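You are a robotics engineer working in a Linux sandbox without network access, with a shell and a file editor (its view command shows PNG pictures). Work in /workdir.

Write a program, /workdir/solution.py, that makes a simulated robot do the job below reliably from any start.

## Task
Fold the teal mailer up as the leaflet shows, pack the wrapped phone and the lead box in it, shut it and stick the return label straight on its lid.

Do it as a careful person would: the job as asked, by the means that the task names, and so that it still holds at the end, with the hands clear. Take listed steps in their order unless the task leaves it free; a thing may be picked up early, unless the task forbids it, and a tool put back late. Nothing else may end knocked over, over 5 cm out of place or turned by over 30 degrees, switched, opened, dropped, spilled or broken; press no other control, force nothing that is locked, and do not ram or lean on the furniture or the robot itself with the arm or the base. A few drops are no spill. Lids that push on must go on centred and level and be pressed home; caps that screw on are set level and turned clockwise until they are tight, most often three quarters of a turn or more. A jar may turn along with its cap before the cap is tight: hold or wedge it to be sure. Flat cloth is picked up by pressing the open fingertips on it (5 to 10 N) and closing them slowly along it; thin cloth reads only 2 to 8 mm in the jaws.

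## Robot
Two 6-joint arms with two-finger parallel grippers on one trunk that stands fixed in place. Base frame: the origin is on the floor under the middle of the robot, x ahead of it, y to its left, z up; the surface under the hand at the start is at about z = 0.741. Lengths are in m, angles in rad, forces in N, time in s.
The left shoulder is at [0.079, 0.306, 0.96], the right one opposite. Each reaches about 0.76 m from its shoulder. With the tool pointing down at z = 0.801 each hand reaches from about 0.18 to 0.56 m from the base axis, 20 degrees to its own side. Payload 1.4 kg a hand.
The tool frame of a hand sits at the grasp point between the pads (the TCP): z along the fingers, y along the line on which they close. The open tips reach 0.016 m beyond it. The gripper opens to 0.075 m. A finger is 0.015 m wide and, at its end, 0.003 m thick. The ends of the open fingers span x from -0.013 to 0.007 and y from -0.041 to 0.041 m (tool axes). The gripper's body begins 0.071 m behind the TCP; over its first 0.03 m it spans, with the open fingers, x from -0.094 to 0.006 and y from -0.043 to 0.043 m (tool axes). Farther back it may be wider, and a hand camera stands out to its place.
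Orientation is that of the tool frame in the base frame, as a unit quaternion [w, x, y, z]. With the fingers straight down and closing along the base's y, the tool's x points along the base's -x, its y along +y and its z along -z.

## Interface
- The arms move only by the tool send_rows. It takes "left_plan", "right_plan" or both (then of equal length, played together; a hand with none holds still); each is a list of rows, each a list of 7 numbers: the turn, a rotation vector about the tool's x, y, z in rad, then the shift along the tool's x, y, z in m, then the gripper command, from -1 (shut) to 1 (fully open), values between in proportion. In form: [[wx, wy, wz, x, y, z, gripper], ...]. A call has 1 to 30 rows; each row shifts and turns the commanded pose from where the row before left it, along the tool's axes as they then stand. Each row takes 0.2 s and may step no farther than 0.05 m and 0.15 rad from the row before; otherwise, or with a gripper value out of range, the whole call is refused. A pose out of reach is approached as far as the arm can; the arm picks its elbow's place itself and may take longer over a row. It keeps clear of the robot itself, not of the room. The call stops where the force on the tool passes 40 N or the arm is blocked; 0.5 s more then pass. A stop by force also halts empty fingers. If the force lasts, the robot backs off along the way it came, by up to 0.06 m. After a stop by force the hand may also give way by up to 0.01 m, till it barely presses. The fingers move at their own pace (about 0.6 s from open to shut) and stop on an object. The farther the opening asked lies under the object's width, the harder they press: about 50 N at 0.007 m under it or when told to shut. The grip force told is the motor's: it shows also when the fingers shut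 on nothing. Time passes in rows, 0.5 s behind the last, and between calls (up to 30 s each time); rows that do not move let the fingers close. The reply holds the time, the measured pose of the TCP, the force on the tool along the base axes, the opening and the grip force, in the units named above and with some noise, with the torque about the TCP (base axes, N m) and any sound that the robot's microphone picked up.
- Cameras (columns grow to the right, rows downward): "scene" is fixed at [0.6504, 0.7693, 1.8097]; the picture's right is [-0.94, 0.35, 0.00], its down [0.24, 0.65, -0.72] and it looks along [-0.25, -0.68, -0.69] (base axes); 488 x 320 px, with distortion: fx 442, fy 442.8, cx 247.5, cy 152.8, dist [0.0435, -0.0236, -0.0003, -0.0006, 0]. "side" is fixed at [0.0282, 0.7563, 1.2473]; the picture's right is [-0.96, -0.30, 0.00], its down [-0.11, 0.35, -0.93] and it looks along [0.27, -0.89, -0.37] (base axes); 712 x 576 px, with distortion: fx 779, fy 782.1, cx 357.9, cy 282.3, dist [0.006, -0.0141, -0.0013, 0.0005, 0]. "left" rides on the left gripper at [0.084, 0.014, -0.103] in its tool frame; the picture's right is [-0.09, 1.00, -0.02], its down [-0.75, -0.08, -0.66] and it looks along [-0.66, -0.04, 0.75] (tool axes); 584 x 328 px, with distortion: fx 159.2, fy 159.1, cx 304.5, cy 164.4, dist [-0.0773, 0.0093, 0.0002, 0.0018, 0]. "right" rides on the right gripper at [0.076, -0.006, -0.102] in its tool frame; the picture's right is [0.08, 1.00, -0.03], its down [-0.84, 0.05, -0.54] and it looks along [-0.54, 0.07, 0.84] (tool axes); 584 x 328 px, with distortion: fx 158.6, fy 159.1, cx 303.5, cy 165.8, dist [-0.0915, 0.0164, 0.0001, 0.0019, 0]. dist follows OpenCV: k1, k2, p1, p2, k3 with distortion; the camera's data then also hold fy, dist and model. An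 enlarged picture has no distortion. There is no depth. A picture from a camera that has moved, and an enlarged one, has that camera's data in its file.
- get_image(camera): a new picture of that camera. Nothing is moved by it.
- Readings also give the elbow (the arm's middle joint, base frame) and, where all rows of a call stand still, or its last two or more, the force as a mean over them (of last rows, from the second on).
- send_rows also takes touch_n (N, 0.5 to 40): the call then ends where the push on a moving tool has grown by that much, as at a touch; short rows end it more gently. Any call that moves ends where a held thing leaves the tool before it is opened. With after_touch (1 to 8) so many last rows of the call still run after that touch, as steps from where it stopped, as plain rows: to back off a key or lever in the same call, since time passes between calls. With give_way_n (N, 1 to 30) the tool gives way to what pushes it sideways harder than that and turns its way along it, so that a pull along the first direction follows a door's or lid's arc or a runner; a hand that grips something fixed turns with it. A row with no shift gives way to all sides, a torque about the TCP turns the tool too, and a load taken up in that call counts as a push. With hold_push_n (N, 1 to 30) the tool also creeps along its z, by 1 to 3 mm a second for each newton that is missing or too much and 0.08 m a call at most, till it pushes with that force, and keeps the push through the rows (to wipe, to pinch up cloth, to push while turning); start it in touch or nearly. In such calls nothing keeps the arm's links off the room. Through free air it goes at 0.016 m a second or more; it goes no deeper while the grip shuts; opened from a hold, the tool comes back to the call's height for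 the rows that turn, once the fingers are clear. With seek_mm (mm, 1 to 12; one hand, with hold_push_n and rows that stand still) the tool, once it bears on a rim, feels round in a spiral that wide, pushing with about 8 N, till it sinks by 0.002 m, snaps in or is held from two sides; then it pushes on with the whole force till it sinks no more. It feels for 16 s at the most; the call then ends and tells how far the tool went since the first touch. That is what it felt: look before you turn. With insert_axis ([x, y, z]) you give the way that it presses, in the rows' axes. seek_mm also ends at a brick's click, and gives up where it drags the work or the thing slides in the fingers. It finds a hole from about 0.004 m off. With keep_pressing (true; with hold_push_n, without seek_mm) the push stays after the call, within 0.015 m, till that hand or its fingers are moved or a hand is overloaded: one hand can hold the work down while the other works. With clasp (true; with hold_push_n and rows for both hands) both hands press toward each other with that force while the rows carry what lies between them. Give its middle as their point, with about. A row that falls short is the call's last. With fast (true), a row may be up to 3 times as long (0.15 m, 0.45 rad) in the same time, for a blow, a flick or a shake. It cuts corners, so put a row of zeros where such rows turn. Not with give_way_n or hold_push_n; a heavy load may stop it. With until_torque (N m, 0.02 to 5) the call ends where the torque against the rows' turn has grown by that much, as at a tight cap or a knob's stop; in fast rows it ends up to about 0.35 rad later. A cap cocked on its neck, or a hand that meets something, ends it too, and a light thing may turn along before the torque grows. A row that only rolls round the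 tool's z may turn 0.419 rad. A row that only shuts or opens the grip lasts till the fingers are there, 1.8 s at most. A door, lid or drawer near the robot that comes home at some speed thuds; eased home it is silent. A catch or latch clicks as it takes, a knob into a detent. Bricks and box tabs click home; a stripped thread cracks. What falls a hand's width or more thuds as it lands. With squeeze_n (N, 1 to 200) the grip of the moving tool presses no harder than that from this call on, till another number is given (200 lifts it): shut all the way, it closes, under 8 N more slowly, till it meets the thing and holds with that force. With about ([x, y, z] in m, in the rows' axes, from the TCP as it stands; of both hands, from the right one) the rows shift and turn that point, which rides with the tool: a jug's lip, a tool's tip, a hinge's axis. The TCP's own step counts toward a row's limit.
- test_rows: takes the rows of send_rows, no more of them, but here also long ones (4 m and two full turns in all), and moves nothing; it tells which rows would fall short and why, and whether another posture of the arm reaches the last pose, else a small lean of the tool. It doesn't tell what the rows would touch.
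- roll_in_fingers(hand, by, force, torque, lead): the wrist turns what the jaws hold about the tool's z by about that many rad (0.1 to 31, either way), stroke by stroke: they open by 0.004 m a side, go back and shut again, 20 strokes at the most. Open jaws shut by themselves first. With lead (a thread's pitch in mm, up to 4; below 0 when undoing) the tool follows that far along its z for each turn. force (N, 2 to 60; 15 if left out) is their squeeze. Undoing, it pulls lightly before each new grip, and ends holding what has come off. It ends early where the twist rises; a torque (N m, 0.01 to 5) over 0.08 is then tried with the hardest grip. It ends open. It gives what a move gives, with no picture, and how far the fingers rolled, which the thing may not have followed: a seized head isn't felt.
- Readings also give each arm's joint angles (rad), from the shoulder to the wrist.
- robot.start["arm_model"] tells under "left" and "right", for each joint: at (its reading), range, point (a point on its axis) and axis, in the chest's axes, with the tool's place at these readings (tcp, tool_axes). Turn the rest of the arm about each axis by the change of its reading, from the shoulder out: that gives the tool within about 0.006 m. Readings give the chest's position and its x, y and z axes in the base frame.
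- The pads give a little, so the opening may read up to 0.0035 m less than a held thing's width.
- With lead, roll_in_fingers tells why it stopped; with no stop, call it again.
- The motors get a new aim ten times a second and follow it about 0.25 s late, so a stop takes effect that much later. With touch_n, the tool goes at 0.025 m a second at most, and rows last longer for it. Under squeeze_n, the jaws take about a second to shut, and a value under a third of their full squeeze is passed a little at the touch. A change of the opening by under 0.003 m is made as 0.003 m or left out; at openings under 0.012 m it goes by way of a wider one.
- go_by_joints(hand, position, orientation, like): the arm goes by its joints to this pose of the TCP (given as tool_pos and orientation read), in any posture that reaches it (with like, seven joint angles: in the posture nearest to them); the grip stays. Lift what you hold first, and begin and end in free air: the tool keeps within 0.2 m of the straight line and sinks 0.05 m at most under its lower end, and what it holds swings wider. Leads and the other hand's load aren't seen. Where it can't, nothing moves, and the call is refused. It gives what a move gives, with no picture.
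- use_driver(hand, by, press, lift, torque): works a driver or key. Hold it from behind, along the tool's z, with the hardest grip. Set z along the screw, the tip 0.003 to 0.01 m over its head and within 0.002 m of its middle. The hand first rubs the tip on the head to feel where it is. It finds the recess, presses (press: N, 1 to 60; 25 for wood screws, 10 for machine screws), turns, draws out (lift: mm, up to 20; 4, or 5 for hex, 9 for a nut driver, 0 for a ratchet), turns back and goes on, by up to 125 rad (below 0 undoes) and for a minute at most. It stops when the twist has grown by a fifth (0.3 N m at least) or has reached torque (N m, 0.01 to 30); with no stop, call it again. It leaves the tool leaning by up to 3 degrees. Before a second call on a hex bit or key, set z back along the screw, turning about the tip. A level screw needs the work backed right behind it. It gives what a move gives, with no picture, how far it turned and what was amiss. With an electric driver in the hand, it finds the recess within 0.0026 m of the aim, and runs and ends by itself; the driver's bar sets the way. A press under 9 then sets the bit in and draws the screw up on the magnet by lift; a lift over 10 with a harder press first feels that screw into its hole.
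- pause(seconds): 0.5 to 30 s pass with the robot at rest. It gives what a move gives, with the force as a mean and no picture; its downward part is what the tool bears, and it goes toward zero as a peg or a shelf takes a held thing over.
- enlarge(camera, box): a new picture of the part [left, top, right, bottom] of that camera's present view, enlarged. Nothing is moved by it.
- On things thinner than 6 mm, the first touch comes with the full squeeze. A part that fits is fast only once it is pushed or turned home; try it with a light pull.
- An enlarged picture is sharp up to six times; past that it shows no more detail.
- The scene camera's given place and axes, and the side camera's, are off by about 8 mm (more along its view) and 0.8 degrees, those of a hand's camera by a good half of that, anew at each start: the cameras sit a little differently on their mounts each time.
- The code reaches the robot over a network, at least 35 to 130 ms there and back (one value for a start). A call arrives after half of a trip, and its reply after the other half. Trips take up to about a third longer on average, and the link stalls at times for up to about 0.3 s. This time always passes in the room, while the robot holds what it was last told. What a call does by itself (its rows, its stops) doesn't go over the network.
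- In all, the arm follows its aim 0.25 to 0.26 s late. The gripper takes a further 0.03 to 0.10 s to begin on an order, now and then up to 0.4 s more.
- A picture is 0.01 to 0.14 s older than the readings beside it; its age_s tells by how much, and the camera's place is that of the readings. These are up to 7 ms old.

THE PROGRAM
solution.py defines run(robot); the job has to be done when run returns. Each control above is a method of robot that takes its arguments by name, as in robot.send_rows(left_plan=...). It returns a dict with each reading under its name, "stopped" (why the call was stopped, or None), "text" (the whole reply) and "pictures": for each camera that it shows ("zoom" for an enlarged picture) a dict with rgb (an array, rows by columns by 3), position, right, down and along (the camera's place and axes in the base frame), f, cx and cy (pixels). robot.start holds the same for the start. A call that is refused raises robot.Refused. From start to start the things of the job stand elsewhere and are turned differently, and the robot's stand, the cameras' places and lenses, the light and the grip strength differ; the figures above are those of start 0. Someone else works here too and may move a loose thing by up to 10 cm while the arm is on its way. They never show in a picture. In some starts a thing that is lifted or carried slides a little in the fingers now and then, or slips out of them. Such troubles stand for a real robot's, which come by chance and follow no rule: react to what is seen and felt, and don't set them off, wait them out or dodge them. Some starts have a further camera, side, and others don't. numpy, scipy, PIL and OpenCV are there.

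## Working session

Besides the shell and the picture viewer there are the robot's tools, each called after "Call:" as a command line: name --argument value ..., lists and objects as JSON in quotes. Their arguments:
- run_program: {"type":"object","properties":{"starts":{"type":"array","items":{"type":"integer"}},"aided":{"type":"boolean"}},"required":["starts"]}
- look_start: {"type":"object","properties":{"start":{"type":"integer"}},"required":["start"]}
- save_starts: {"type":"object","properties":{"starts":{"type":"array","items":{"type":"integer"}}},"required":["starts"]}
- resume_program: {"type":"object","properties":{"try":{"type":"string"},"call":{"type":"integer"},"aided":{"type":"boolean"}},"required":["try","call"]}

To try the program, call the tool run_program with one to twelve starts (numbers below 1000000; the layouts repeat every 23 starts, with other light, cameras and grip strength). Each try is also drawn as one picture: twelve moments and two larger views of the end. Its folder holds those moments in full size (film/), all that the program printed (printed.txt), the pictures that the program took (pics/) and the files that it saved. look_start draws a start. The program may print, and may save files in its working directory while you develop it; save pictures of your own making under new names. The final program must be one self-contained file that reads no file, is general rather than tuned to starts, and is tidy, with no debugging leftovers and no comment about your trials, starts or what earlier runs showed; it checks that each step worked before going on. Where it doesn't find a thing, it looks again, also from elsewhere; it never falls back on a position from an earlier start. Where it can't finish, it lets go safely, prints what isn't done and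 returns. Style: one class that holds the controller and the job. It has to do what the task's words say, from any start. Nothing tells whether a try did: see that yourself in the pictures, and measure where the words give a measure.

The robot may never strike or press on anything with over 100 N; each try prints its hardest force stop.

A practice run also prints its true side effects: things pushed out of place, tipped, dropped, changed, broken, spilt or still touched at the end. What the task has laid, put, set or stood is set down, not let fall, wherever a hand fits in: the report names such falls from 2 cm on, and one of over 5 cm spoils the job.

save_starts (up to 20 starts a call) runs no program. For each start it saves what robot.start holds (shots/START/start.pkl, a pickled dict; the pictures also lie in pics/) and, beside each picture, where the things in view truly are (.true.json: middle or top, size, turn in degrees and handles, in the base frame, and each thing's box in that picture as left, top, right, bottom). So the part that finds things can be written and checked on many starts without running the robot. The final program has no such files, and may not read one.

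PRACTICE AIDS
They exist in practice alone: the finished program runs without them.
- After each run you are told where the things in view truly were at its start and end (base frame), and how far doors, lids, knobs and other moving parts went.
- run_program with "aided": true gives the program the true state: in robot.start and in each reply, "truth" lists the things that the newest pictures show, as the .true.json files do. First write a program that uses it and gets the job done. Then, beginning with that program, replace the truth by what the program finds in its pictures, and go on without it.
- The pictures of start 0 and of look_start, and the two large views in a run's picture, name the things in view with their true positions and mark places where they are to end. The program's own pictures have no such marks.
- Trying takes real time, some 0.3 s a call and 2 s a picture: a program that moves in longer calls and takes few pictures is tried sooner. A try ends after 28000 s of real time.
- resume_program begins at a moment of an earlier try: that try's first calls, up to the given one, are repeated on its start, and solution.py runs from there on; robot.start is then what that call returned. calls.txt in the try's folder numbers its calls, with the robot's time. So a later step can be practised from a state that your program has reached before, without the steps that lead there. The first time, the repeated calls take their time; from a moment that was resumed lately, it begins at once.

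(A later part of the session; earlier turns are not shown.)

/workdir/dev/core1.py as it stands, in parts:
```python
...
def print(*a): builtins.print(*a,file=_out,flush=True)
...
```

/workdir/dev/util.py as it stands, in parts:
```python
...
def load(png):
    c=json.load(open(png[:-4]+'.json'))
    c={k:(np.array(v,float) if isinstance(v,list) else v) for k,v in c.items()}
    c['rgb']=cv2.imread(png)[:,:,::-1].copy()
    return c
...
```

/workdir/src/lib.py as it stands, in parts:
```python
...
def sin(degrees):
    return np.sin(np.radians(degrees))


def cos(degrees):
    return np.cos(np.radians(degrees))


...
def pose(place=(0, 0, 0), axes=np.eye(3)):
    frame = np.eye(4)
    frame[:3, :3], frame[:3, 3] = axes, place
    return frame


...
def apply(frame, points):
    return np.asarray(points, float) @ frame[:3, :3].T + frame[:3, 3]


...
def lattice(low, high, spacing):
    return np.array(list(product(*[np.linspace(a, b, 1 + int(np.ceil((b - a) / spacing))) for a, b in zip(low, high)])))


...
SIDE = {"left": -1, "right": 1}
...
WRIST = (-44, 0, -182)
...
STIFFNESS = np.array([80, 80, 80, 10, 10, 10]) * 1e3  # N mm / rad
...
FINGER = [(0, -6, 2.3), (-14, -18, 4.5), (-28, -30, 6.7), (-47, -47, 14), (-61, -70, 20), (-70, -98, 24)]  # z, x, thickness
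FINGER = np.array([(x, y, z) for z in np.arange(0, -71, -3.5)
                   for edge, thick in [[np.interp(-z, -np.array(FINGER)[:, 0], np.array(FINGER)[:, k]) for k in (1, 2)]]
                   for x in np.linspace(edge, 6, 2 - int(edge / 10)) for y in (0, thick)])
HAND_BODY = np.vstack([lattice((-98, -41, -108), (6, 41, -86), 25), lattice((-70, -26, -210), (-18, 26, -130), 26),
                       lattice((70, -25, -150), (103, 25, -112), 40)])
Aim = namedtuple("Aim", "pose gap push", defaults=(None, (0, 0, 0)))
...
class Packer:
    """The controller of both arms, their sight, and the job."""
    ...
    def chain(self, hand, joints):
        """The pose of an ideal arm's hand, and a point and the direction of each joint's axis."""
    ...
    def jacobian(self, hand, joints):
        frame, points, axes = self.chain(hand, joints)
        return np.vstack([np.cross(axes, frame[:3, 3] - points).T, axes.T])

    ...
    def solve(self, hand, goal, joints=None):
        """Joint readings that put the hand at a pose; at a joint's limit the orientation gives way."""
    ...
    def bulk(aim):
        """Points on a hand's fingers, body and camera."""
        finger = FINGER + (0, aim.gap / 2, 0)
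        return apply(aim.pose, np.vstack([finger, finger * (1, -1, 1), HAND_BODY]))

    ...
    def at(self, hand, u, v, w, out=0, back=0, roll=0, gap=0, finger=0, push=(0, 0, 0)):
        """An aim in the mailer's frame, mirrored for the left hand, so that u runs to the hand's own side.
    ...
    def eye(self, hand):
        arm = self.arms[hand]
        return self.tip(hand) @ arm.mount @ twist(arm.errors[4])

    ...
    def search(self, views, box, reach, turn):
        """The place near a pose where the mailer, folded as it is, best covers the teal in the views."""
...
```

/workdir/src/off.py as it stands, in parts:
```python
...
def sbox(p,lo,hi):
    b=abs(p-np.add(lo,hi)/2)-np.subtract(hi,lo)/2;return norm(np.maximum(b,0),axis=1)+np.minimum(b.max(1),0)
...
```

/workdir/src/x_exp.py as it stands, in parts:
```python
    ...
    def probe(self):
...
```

Call:
resume_program --try "023_start14" --call 56 --aided true

```text
start 14: the program ran to its end; ended at 139 s after 723 calls; force stops 0; side effects: none; picture: runs/042_start14/film.png
truly, at the start (base frame, m): teal mailer middle [0.36, -0.04, 0.737], turned -100.0 degrees; wrapped phone middle [0.601, 0.161, 0.744], turned -140.0 degrees; teal mailer inside top [0.364, -0.041, 0.738], turned -100.0 degrees; lead box middle [0.392, 0.243, 0.745], turned -154.0 degrees; return label middle [0.521, -0.296, 0.811], turned -110.0 degrees; teal mailer left front ear middle [0.297, 0.085, 0.737], turned to -0.0 degrees (shut 90.0, open 0.0); teal mailer right outer wall middle [0.339, -0.159, 0.737], turned to -0.0 degrees (shut 90.0, open 0.0); teal mailer right front ear middle [0.258, -0.137, 0.737], turned to -0.0 degrees (shut 90.0, open 0.0); teal mailer left wall top middle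 [0.386, 0.109, 0.737], turned to 0.0 degrees (shut 90.0, open 0.0); teal mailer right wall top middle [0.334, -0.189, 0.737], turned to 0.0 degrees (shut 90.0, open 0.0); teal mailer left outer wall middle [0.381, 0.078, 0.737], turned to -0.0 degrees (shut 90.0, open 0.0); teal mailer left inner wall middle [0.391, 0.139, 0.737], turned to 0.0 degrees (shut 90.0, open 0.0); teal mailer front wall middle [0.277, -0.026, 0.737], turned to 0.0 degrees (shut 90.0, open 0.0); teal mailer right inner wall middle [0.329, -0.22, 0.737], turned to 0.0 degrees (shut 90.0, open 0.0); teal mailer right back ear middle [0.423, -0.166, 0.737], turned to 0.0 degrees (shut 90.0, open 0.0); teal mailer back wall middle [0.444, -0.055, 0.737], turned to -0.0 degrees (shut 90.0, open 0.0)
truly, at the end (base frame, m): teal mailer middle [0.36, -0.04, 0.737], turned -100.0 degrees; wrapped phone middle [0.601, 0.161, 0.744], turned -140.0 degrees; teal mailer inside top [0.364, -0.041, 0.738], turned -100.0 degrees; lead box middle [0.392, 0.243, 0.745], turned -154.0 degrees; return label middle [0.521, -0.296, 0.811], turned -110.0 degrees; teal mailer right inner wall middle [0.329, -0.22, 0.737], turned to 0.0 degrees (shut 90.0, open 0.0); green wide plug middle [0.334, -0.469, 0.74], turned -168.0 degrees; teal mailer right wall top middle [0.334, -0.189, 0.737], turned to 0.0 degrees (shut 90.0, open 0.0); teal mailer left inner wall middle [0.391, 0.139, 0.737], turned to 0.0 degrees (shut 90.0, open 0.0); blue wide plug middle [0.4, -0.471, 0.74], turned -164.0 degrees; teal mailer left wall top middle [0.386, 0.109, 0.737], turned to 0.0 degrees (shut 90.0, open 0.0); teal mailer right outer wall middle [0.339, -0.159, 0.737], turned to -0.0 degrees (shut 90.0, open 0.0); white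 wide plug middle [0.49, -0.41, 0.74], turned 144.0 degrees; teal mailer left front ear middle [0.297, 0.085, 0.737], turned to -0.0 degrees (shut 90.0, open 0.0); teal mailer right back ear middle [0.423, -0.166, 0.737], turned to 0.0 degrees (shut 90.0, open 0.0); green small plug middle [0.39, -0.519, 0.74], turned 179.0 degrees
truly, parts that move: teal mailer left front ear turns from 90 (shut) to 0 (open) degrees: -0 at the start, -0 to -0 on the way, -0 at the end; teal mailer right outer wall turns from 90 (shut) to 0 (open) degrees: -0 at the start, -0 to -0 on the way, -0 at the end; teal mailer right front ear turns from 90 (shut) to 0 (open) degrees: -0 at the start, -0 to -0 on the way, -0 at the end; teal mailer left wall top turns from 90 (shut) to 0 (open) degrees: 0 at the start, 0 to 0 on the way, 0 at the end; teal mailer right wall top turns from 90 (shut) to 0 (open) degrees: 0 at the start, 0 to 0 on the way, 0 at the end; teal mailer left outer wall turns from 90 (shut) to 0 (open) degrees: -0 at the start, -0 to -0 on the way, -0 at the end; teal mailer left inner wall turns from 90 (shut) to 0 (open) degrees: 0 at the start, 0 to 0 on the way, 0 at the end; teal mailer front wall turns from 90 (shut) to 0 (open) degrees: 0 at the start, 0 to 0 on the way, 0 at the end
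```

```bash
cd /workdir; dev/T <<'E'
import re,collections
D=pickle.load(open('/workdir/runs/042_start14/probe.pkl','rb'))
j=job('023_start14','calibrate')
C=collections.Counter((d[0],re.sub(r'[-\d.]+ (m|rad)','#',d[5].split('; no clear')[0].split('; another')[0])[:120]) for d in D)
for k,v in C.most_common(14): print(v,k)
rows=[]
for kind,h,A,B,L,t in D:
    m=re.search(r"short: row 2 \(row 2: the arm would meet the robot's body; short by ([\d.]+) m and ([\d.]+)",t)
    if kind=='body' and m and float(m[2])<0.02:
        T=pose((1e3*float(m[1]),0,0))@B
        P=apply(T,HAND_BODY);w=apply(T,WRIST);F=j.bulk(Aim(T,0))
        q=j.solve(h,T);pts=j.chain(h,q)[1]
        rows.append([SIDE[h],F[:,0].min(),F[F[:,0].argmin(),1],F[F[:,0].argmin(),2],*apply(inv(T),F[F[:,0].argmin()]),*w,*pts[3],*T[:3,3]])
rows=np.array(rows);print(len(rows));rows=rows[np.argsort(rows[:,1])]
print(rows[::7].round())
E
```

```text
190 ('arm', 'every row is in reach')
185 ('body', "right hand would fall short: row 2 (row 2: the arm would meet the robot's body; short by # and #")
130 ('arm', 'right hand would fall short: row 2 (row 2: the arm would meet the other arm; short by # and #')
113 ('body', 'every row is in reach')
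87 ('body', "left hand would fall short: row 2 (row 2: the arm would meet the robot's body; short by # and #")
5 ('body', 'right hand would fall short: row 2 (row 2: joint 3 at its end (1 is at the shoulder); short by # and #')
4 ('body', 'left hand would fall short: row 2 (row 2: joint 3 at its end (1 is at the shoulder); short by # and #')
2 ('body', 'right hand would fall short: row 2 (row 2: joint 4 at its end (1 is at the shoulder); short by # and #')
1 ('body', 'left hand would fall short: row 2 (row 2: joint 3, 4 at its end (1 is at the shoulder); short by # and #')
1 ('body', 'left hand would fall short: row 2 (row 2: joint 4 at its end (1 is at the shoulder); short by # and #')
1 ('arm', 'right hand would fall short: row 2 (row 2: joint 4 at its end (1 is at the shoulder); short by # and #')
1 ('arm', 'right hand would fall short: row 2 (row 2: joint 3 at its end (1 is at the shoulder); short by # and #')
272
[[   1.   -6.  -86.  881.  103.  -25. -150.   76. -139.  998.   75. -179. 1066.  175.  -63.  858.]
 [   1.   35. -133.  958.  103.   25. -150.  166.  -99. 1029.  165. -110. 1106.  177. -116.  843.]
 [   1.   44. -120.  945.  103.   25. -150.  183. -125. 1009.  171. -148. 1082.  179.  -82.  826.]
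 [   1.   46.  -26.  914.  103.   25. -150.  161.   17. 1005.  157.  -10. 1079.  191.   39.  822.]
 [  -1.   59.   86.  882.  103.   25. -150.  196.  107.  946.  184.  133. 1016.  198.   42.  770.]
 [   1.   63.  -29.  899.  103.   25. -150.  207.  -46.  948.  199.  -68. 1021.  188.   -0.  767.]
 [  -1.   70.   97.  916.  103.  -25. -150.  189.   62. 1005.  172.  105. 1065.  174.  -38.  847.]
 [   1.   78. -232.  932.  103.   25. -150.  171. -179. 1041.  149. -209. 1108.  234. -162.  865.]
 [   1.   82. -237.  968.  103.   25. -150.  172. -125. 1021.  172. -133. 1098.  205. -179.  844.]
 [  -1.   90.  207.  908.  103.  -25. -150.  173.  123. 1005.  159.  154. 1073.  185.   73.  824.]
 [   1.   95. -255.  965.  103.  -25. -150.  230. -252. 1035.  212. -261. 1109.  231. -197.  856.]
 [   1.  101.   30.  976.  -70.   26. -210.  140.   15.  956.  128.  -48.  999.  270.   88.  842.]
 [   1.  111.  -69. 1000.  -70.   26. -210.  146.  -92.  979.  143. -107. 1056.  201. -121.  803.]
 [  -1.  120.   29.  964.  -18.  -26. -210.  162.   22.  981.  148.   75. 1035.  303.    2.  860.]
 [   1.  125.  -61.  766.  103.   25. -150.  180.  -24.  903.  159.  -79.  952.  258.   65.  758.]
 [   1.  130. -139.  967.  -18.   26. -210.  173. -138.  984.  143. -187. 1034.  314. -133.  861.]
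 [  -1.  136.   47.  788.  103.  -25. -150.  218.  101.  904.  179.  157.  938.  307.  -18.  791.]
 [  -1.  137.  157.  760.  103.  -25. -150.  190.  146.  903.  159.  188.  958.  320.  166.  770.]
 [   1.  138.   17.  897.  -98.   41.  -86.  192.  -49.  978.  191.  -59. 1055.  181.  -58.  791.]
 [  -1.  140.  113.  895.    6.  -41.  -86.  188.   75.  992.  192.   80. 1069.  177.  102.  807.]
 [  -1.  140.  305.  854.  103.  -25. -150.  203.  264.  987.  158.  279. 1044.  281.  189.  835.]
 [  -1.  141.  116.  783.  103.  -25. -150.  199.   53.  909.  177.  100.  965.  255.  -23.  747.]
 [   1.  142. -245.  819.  103.   25. -112.  235. -154.  920.  228. -165.  995.  209. -135.  735.]
 [   1.  143.    1.  869.  103.   25. -150.  241.   27.  982.  225.  -11. 1048.  304.   67.  811.]
 [   1.  143.  -24.  856.  103.   25. -150.  236.   46.  955.  228.   20. 1028.  297.   40.  778.]
 [   1.  145. -168.  793.  103.   25. -150.  202.  -66.  891.  187.  -96.  960.  308. -101.  740.]
 [  -1.  146.  282.  826.  103.  -25. -150.  265.  232.  907.  251.  241.  979.  239.  147.  742.]
 [   1.  147.  -73.  848.  103.   25. -150.  275.  -29.  919.  260.  -54.  990.  261.   21.  739.]
 [   1.  148. -234.  837.  103.   25. -150.  265. -191.  926.  242. -207.  996.  299. -190.  742.]
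 [  -1.  149.   32.  839.  103.  -25. -150.  254.   72.  943.  219.  120.  989.  315.  -39.  805.]
 [  -1.  151.  101.  841.  103.  -25. -150.  232.   81.  968.  211.  116. 1032.  331.   87.  809.]
 [   1.  152.  -61.  870.  103.   25. -150.  236. -137.  972.  193. -182. 1014.  333.  -39.  845.]
 [  -1.  154.   92.  900.  -98.  -41. -108.  192.  172.  947.  177.  192. 1018.  207.  134.  765.]
 [   1.  155.  -91.  823.  103.  -25. -150.  244. -194.  891.  191. -228.  932.  333.  -66.  787.]
 [  -1.  156.   51.  830.  103.  -25. -150.  295.   96.  873.  255.  137.  921.  290.  -50.  757.]
 [   1.  157.  -59.  833.  103.   25. -150.  271.  -47.  934.  263.  -63. 1008.  322.  -82.  757.]
 [   1.  158.  -18.  795.  103.   25. -150.  209.  -80.  924.  180. -129.  975.  340.  -43.  795.]
 [   1.  160.  -85.  846.  103.  -25. -150.  284. -110.  932.  252. -141.  993.  312.  -12.  774.]
 [  -1.  161.  259.  823.  103.   25. -150.  309.  288.  849.  298.  293.  921.  272.  122.  770.]]
```

```bash
cd /workdir; dev/T <<'E'
import re
D=pickle.load(open('/workdir/runs/042_start14/probe.pkl','rb'))
j=job('023_start14','calibrate')
for a in j.arms.values(): a.errors=a.errors*0;a.base=np.eye(4)
S=[];F=[];AR=[];AF=[]
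def st(h,T): return (T,j.chain(h,j.solve(h,T))[1])
for kind,h,A,B,L,t in D:
    m=re.search(r"short: row 2 \(row 2: the arm would meet [^;]*; short by ([\d.]+) m and ([\d.]+)",t)
    if kind=='body':
        if m and float(m[2])<0.02: S.append(st(h,pose((1e3*float(m[1]),0,0))@B))
        elif 'every' in t: F.append(st(h,B))
    else:
        if m and float(m[2])<0.02: AR.append((st('left',L),st('right',pose((0,-1e3*float(m[1]),0))@B)))
        elif 'every' in t: AF.append((st('left',L),st('right',B)))
pickle.dump((S,F,AR,AF),open('/workdir/dev/guard.pkl','wb'))
print(len(S),len(F),len(AR),len(AF))
def parts(x,s):
    T,p=s
    c=np.vstack([apply(T,[(x[0],0,x[1]),(-44,0,-150),WRIST,(-80,25,-97),(-80,-25,-97),(-10,25,-97),(-10,-25,-97),(0,0,0)]),p[3],(p[3]*3+p[2])/4])
    r=np.array([x[2],x[3],x[4],x[5],x[5],x[5],x[5],x[6],x[7],x[7]])
    return c,r
def dist(x,s,full=False):
    c,r=parts(x,s)
    d=np.array([sbox(c,(-200,-x[9],0),(x[8],x[9],x[10]))-r,sbox(c,(-200,-x[12],0),(x[11],x[12],x[13]))-r])
    return (d.min(),)+np.unravel_index(d.argmin(),d.shape) if full else d.min()
x0=np.array([87,-135,40,40,40,25,10,45,130,300,850,90,300,1000.])
r=least_squares(lambda x:np.r_[[dist(x,s) for s in S],[min(0,dist(x,s)) for s in F],(x-x0)*.05],x0,loss='cauchy',f_scale=5)
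print(r.x);R=np.array([dist(r.x,s,True) for s in S]);print(np.percentile(R[:,0],[0,2,10,50,90,98,100]))
for b in (0,1):
    for k in range(10):
        m=(R[:,1]==b)&(R[:,2]==k)
        if m.any(): print(b,k,m.sum(),np.percentile(R[m,0],[0,10,50,90,100]))
print(np.sort([dist(r.x,s) for s in F])[:10])
E
```

```text
272 113 130 190
[  96.1 -141.5   24.7   39.6   52.8   37.9   27.7   62.1  143.6  357.4  856.   -23.2  300.  1000.3]
[-45.  -18.4  -4.5   0.6  10.7  30.   59.8]
0 0 161 [-45.   -4.1  -0.1   3.7  51.2]
0 1 1 [-0. -0. -0. -0. -0.]
0 2 9 [-10.7  -9.9   0.3   4.2   4.5]
0 3 7 [-13.8 -12.5  -1.1   1.    1.7]
0 4 1 [-0.1 -0.1 -0.1 -0.1 -0.1]
0 5 28 [-6.8 -4.9  0.7  7.7 10.7]
0 6 21 [-9.  -6.7  3.4 16.6 31.3]
0 7 40 [ 2.8  3.7  7.8 27.1 59.8]
0 8 4 [-11.2  -8.2  -0.3   2.9   3.8]
[-10.6  -5.7  -4.5  -2.9  -2.3  -1.2  -1.2  -1.2  -1.2  -1.2]
```

```bash
cd /workdir; dev/T <<'E'
S,F,AR,AF=pickle.load(open('/workdir/dev/guard.pkl','rb'))
# free-space envelope: min x reached by any hand point per (y,z) cell
def pts(s):
    T,p=s
    ring=np.array([(-44+32*cos(a),32*sin(a),z) for a in range(0,360,30) for z in (-115,-150,-182,-210)])
    cam=lattice((72,-22,-152),(108,22,-112),12)
    return np.vstack([Packer.bulk(Aim(T,0))[:2*len(FINGER)],apply(T,np.vstack([lattice((-98,-41,-108),(6,41,-86),14),ring,cam]))])
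P=np.vstack([pts(s) for s in S+F])
print('z\\|y|',*['%4d'%y for y in range(0,360,30)])
for z in range(1060,700,-20):
    print('%5d'%z,*['%4d'%(P[m,0].min()) if (m:=(abs(abs(P[:,1])-y-15)<15)&(abs(P[:,2]-z-10)<10)).any() else '   .' for y in range(0,360,30)])
E
```

```text
z\|y|    0   30   60   90  120  150  180  210  240  270  300  330
 1060   56   54   54   62   74   84  106  127  146  249    .    .
 1040   32   12   17   63   37   51   64  109  155  160  227    .
 1020   14    4   16   15   17   40   57   82  124  171  135  151
 1000    7  -10    8    0   16   22   69   78  107  180  121  111
  980   20  -13  -12   24   32   42   36   41   56  112  118  109
  960   12    7   11   14   35   23   26   43   58  102   96  114
  940    1    6   15   11   29   28   32   47   62   94   99  137
  920    2   -2   19  -12   -2   32   37   40   70   84   86  101
  900  -15  -10   -2  -11  -11   -5   43   45   72   84   91  100
  880  -13  -17  -16  -14  -13  -14   47   54   82   86   96  105
  860  -15  -13  -17   -3   -2    0   55   68   86   93   93   97
  840   -3    8    7   14    5   66   87   90  117   92  139  142
  820  145  143  139   60  145  141  141  138  138  137  140  140
  800  145  144  141  141  142  146  139  142  135  140  139  165
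  780  143  132  139  126  111  143  144  137  142  151  136  170
  760  131  134  121  106   98  108  134  119  126  169  159    .
  740  128  135  129   96  104  121  142  126  139  198  189    .
  720  146  145  149  136  116  160  163  146  165  222    .    .
```

```bash
cd /workdir; dev/T <<'E'
S,F,AR,AF=pickle.load(open('/workdir/dev/guard.pkl','rb'))
ring=np.array([(-44+32*cos(a),32*sin(a),z) for a in range(0,360,30) for z in (-115,-150,-182,-210)])
cam=lattice((72,-22,-152),(108,22,-112),12)
def groups(s):
    T,p=s
    return dict(fin=Packer.bulk(Aim(T,0))[:2*len(FINGER)],body=apply(T,lattice((-98,-41,-108),(6,41,-86),14)),ring=apply(T,ring),cam=apply(T,cam),j4=p[3:4])
def d(s): return {k:sbox(v,(-200,-360,0),(143,360,850)).min() for k,v in groups(s).items()}
def camarm(s):
    T,p=s;c=apply(T,(90,0,-132));return [norm(np.linspace(p[i],p[i+1],30)-c,axis=1).min() for i in (0,1,2,3)]
R=[(min(d(s).values()),min(d(s),key=d(s).get),s) for s in S]
for k in ('fin','body','ring','cam','j4'):
    v=[r[0] for r in R if r[1]==k]
    if v: print(k,len(v),np.percentile(v,[0,10,25,50,75,90,100]))
for r in sorted(R,key=lambda r:-r[0])[:14]: print(r[1],{k:round(v) for k,v in d(r[2]).items()},np.round(camarm(r[2])),r[2][0][:3,3].round())
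print('free min camarm',np.min([camarm(s) for s in S+F],axis=0))
j=job('041_start14','w1');j.__class__=Dry;j.memo={};j.last=''
for f in (0,4,7,10):
    a=j.at('right',-25,-15,2,5,55,90);q=j.solve('right',a.pose);q2=q+np.array([0,0,-f])@j.jacobian('right',q)[:3]/STIFFNESS
    T,p,_=j.chain('right',q2);print(f,q2.round(2).tolist(),T[:3,3],{k:round(v) for k,v in d((T,p)).items()},np.round(camarm((T,p))))
print(j.arms['right'].limits.round(2).tolist(),j.arms['right'].points)
E
sed -n 138,141p runs/041_start14/calls.txt | cut -c1-300
```

```text
fin 39 [14.1 18.6 20.7 22.7 23.8 45.8 61.2]
body 21 [ 9.3 13.  15.7 17.6 20.1 21.7 51.9]
ring 11 [14.  14.4 15.7 17.  17.7 50.9 52.7]
cam 201 [-46.1  -3.4  -0.1   3.6   9.2  13.4  79.4]
cam {'fin': 80, 'body': 95, 'ring': 135, 'cam': 79, 'j4': 264} [ 75.  75. 177. 174.] [ 231. -197.  856.]
fin {'fin': 61, 'body': 91, 'ring': 132, 'cam': 94, 'j4': 274} [ 60.  60. 179. 177.] [ 211. -185.  859.]
fin {'fin': 54, 'body': 102, 'ring': 141, 'cam': 86, 'j4': 277} [ 56.  56. 181. 178.] [ 199. -183.  871.]
ring {'fin': 139, 'body': 103, 'ring': 53, 'cam': 106, 'j4': 65} [301. 314. 185. 174.] [353. -59. 743.]
body {'fin': 55, 'body': 52, 'ring': 86, 'cam': 63, 'j4': 223} [ 60.  60. 168. 168.] [221. 157. 881.]
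ring {'fin': 149, 'body': 111, 'ring': 51, 'cam': 96, 'j4': 67} [316. 327. 180. 174.] [357. -21. 739.]
cam {'fin': 74, 'body': 81, 'ring': 123, 'cam': 48, 'j4': 254} [ 66.  66. 184. 177.] [ 234. -162.  865.]
fin {'fin': 47, 'body': 81, 'ring': 121, 'cam': 76, 'j4': 264} [ 59.  59. 178. 174.] [ 194. -192.  865.]
fin {'fin': 47, 'body': 62, 'ring': 99, 'cam': 83, 'j4': 246} [ 60.  60. 178. 176.] [ 205. -179.  844.]
fin {'fin': 46, 'body': 84, 'ring': 122, 'cam': 79, 'j4': 262} [ 61.  61. 181. 177.] [ 196. -154.  848.]
fin {'fin': 45, 'body': 54, 'ring': 93, 'cam': 73, 'j4': 239} [ 63.  63. 181. 177.] [209. 181. 837.]
cam {'fin': 45, 'body': 54, 'ring': 88, 'cam': 38, 'j4': 211} [ 53.  57. 195. 176.] [ 194. -190.  850.]
cam {'fin': 47, 'body': 93, 'ring': 125, 'cam': 32, 'j4': 252} [ 60.  64. 192. 178.] [185. 142. 883.]
cam {'fin': 48, 'body': 71, 'ring': 104, 'cam': 26, 'j4': 231} [ 51.  60. 194. 177.] [ 198. -183.  852.]
free min camarm [ 51.5  56.3 136.1 136.1]
0 [1.17, 0.93, 1.85, -0.15, 2.38, -0.53] [363.7  41.8 733.2] {'fin': 150, 'body': 110, 'ring': 36, 'cam': 82, 'j4': 88} [335. 308. 155. 155.]
4 [1.17, 0.95, 1.86, -0.12, 2.33, -0.51] [354.2  35.3 714.6] {'fin': 142, 'body': 102, 'ring': 33, 'cam': 78, 'j4': 82} [332. 309. 157. 157.]
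7 [1.17, 0.96, 1.87, -0.11, 2.29, -0.5] [346.5  29.7 701.1] {'fin': 136, 'body': 97, 'ring': 30, 'cam': 75, 'j4': 77} [330. 309. 159. 159.]
10 [1.17, 0.98, 1.87, -0.09, 2.25, -0.49] [338.4  23.6 687.9] {'fin': 129, 'body': 91, 'ring': 28, 'cam': 72, 'j4': 72} [327. 309. 161. 161.]
[[-2.58, -1.54, 0.03, -1.54, 0.03, -2.06], [3.02, 2.06, 3.05, 1.54, 3.11, 2.06]] [[  60.2 -299.9  919.2]
 [  77.2 -289.3  960.1]
 [ 142.  -249.  1212.8]
 [ 355.3 -116.4 1189.9]
 [ 388.8  -95.6 1115.8]
 [ 355.  -116.1 1080.6]]
138 193.8 s send_rows
139 195.6 s send_rows
140 198.6 s send_rows
141 199.6 s send_rows
```

```bash
cd /workdir; dev/T <<'E'
from scipy.spatial.distance import cdist
S,F,AR,AF=pickle.load(open('/workdir/dev/guard.pkl','rb'))
ring=np.array([(-44+32*cos(a),32*sin(a),z) for a in range(0,360,30) for z in (-115,-150,-182,-210)])
cam=lattice((72,-22,-152),(108,22,-112),12)
def groups(s):
    T,p=s
    return dict(fin=Packer.bulk(Aim(T,0))[:2*len(FINGER)],body=apply(T,lattice((-98,-41,-108),(6,41,-86),14)),ring=apply(T,ring),cam=apply(T,cam),j4=p[3:4])
def d(a,b):
    A,B=groups(a),groups(b);return {tuple(sorted((k,l))) if 0 else (k,l):cdist(A[k],B[l]).min() for k in A for l in B}
import collections
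G=collections.defaultdict(list)
for a,b in AR:
    x=d(a,b);k=min(x,key=x.get);G[tuple(sorted(k))].append(x[k])
for k,v in G.items(): print(k,len(v),np.percentile(v,[0,25,50,75,100]))
G=collections.defaultdict(list)
for a,b in AF:
    x=d(a,b);k=min(x,key=x.get);G[tuple(sorted(k))].append(x[k])
for k,v in G.items(): print('free',k,len(v),np.sort(v)[:4])
E
```

```text
('body', 'fin') 65 [ 0.7  1.7  2.6 11.6 48.6]
('fin', 'ring') 6 [ 1.2  3.6  5.2  8.4 10.2]
('fin', 'fin') 14 [ 0.3  1.1  1.3  1.7 10.3]
('body', 'body') 32 [ 1.5  2.3  4.5 14.  38.1]
('body', 'ring') 6 [ 1.6  4.3  7.  16.4 20.8]
('cam', 'ring') 3 [ 3.4  4.1  4.8 22.9 40.9]
('cam', 'cam') 2 [ 7.6 10.5 13.5 16.5 19.5]
('body', 'cam') 2 [1.4 1.4 1.5 1.5 1.5]
free ('fin', 'fin') 94 [0.3 0.3 0.3 0.4]
free ('body', 'cam') 12 [0.8 1.3 1.7 2. ]
free ('body', 'body') 20 [0.7 1.  1.  1.2]
free ('body', 'fin') 52 [0.6 1.1 1.1 1.3]
free ('cam', 'cam') 4 [ 2.3 19.  24.7 39.9]
free ('cam', 'fin') 4 [ 1.4  6.7 22.  45. ]
free ('cam', 'ring') 1 [3.]
free ('body', 'ring') 1 [17.9]
free ('fin', 'ring') 2 [4.  9.9]
```

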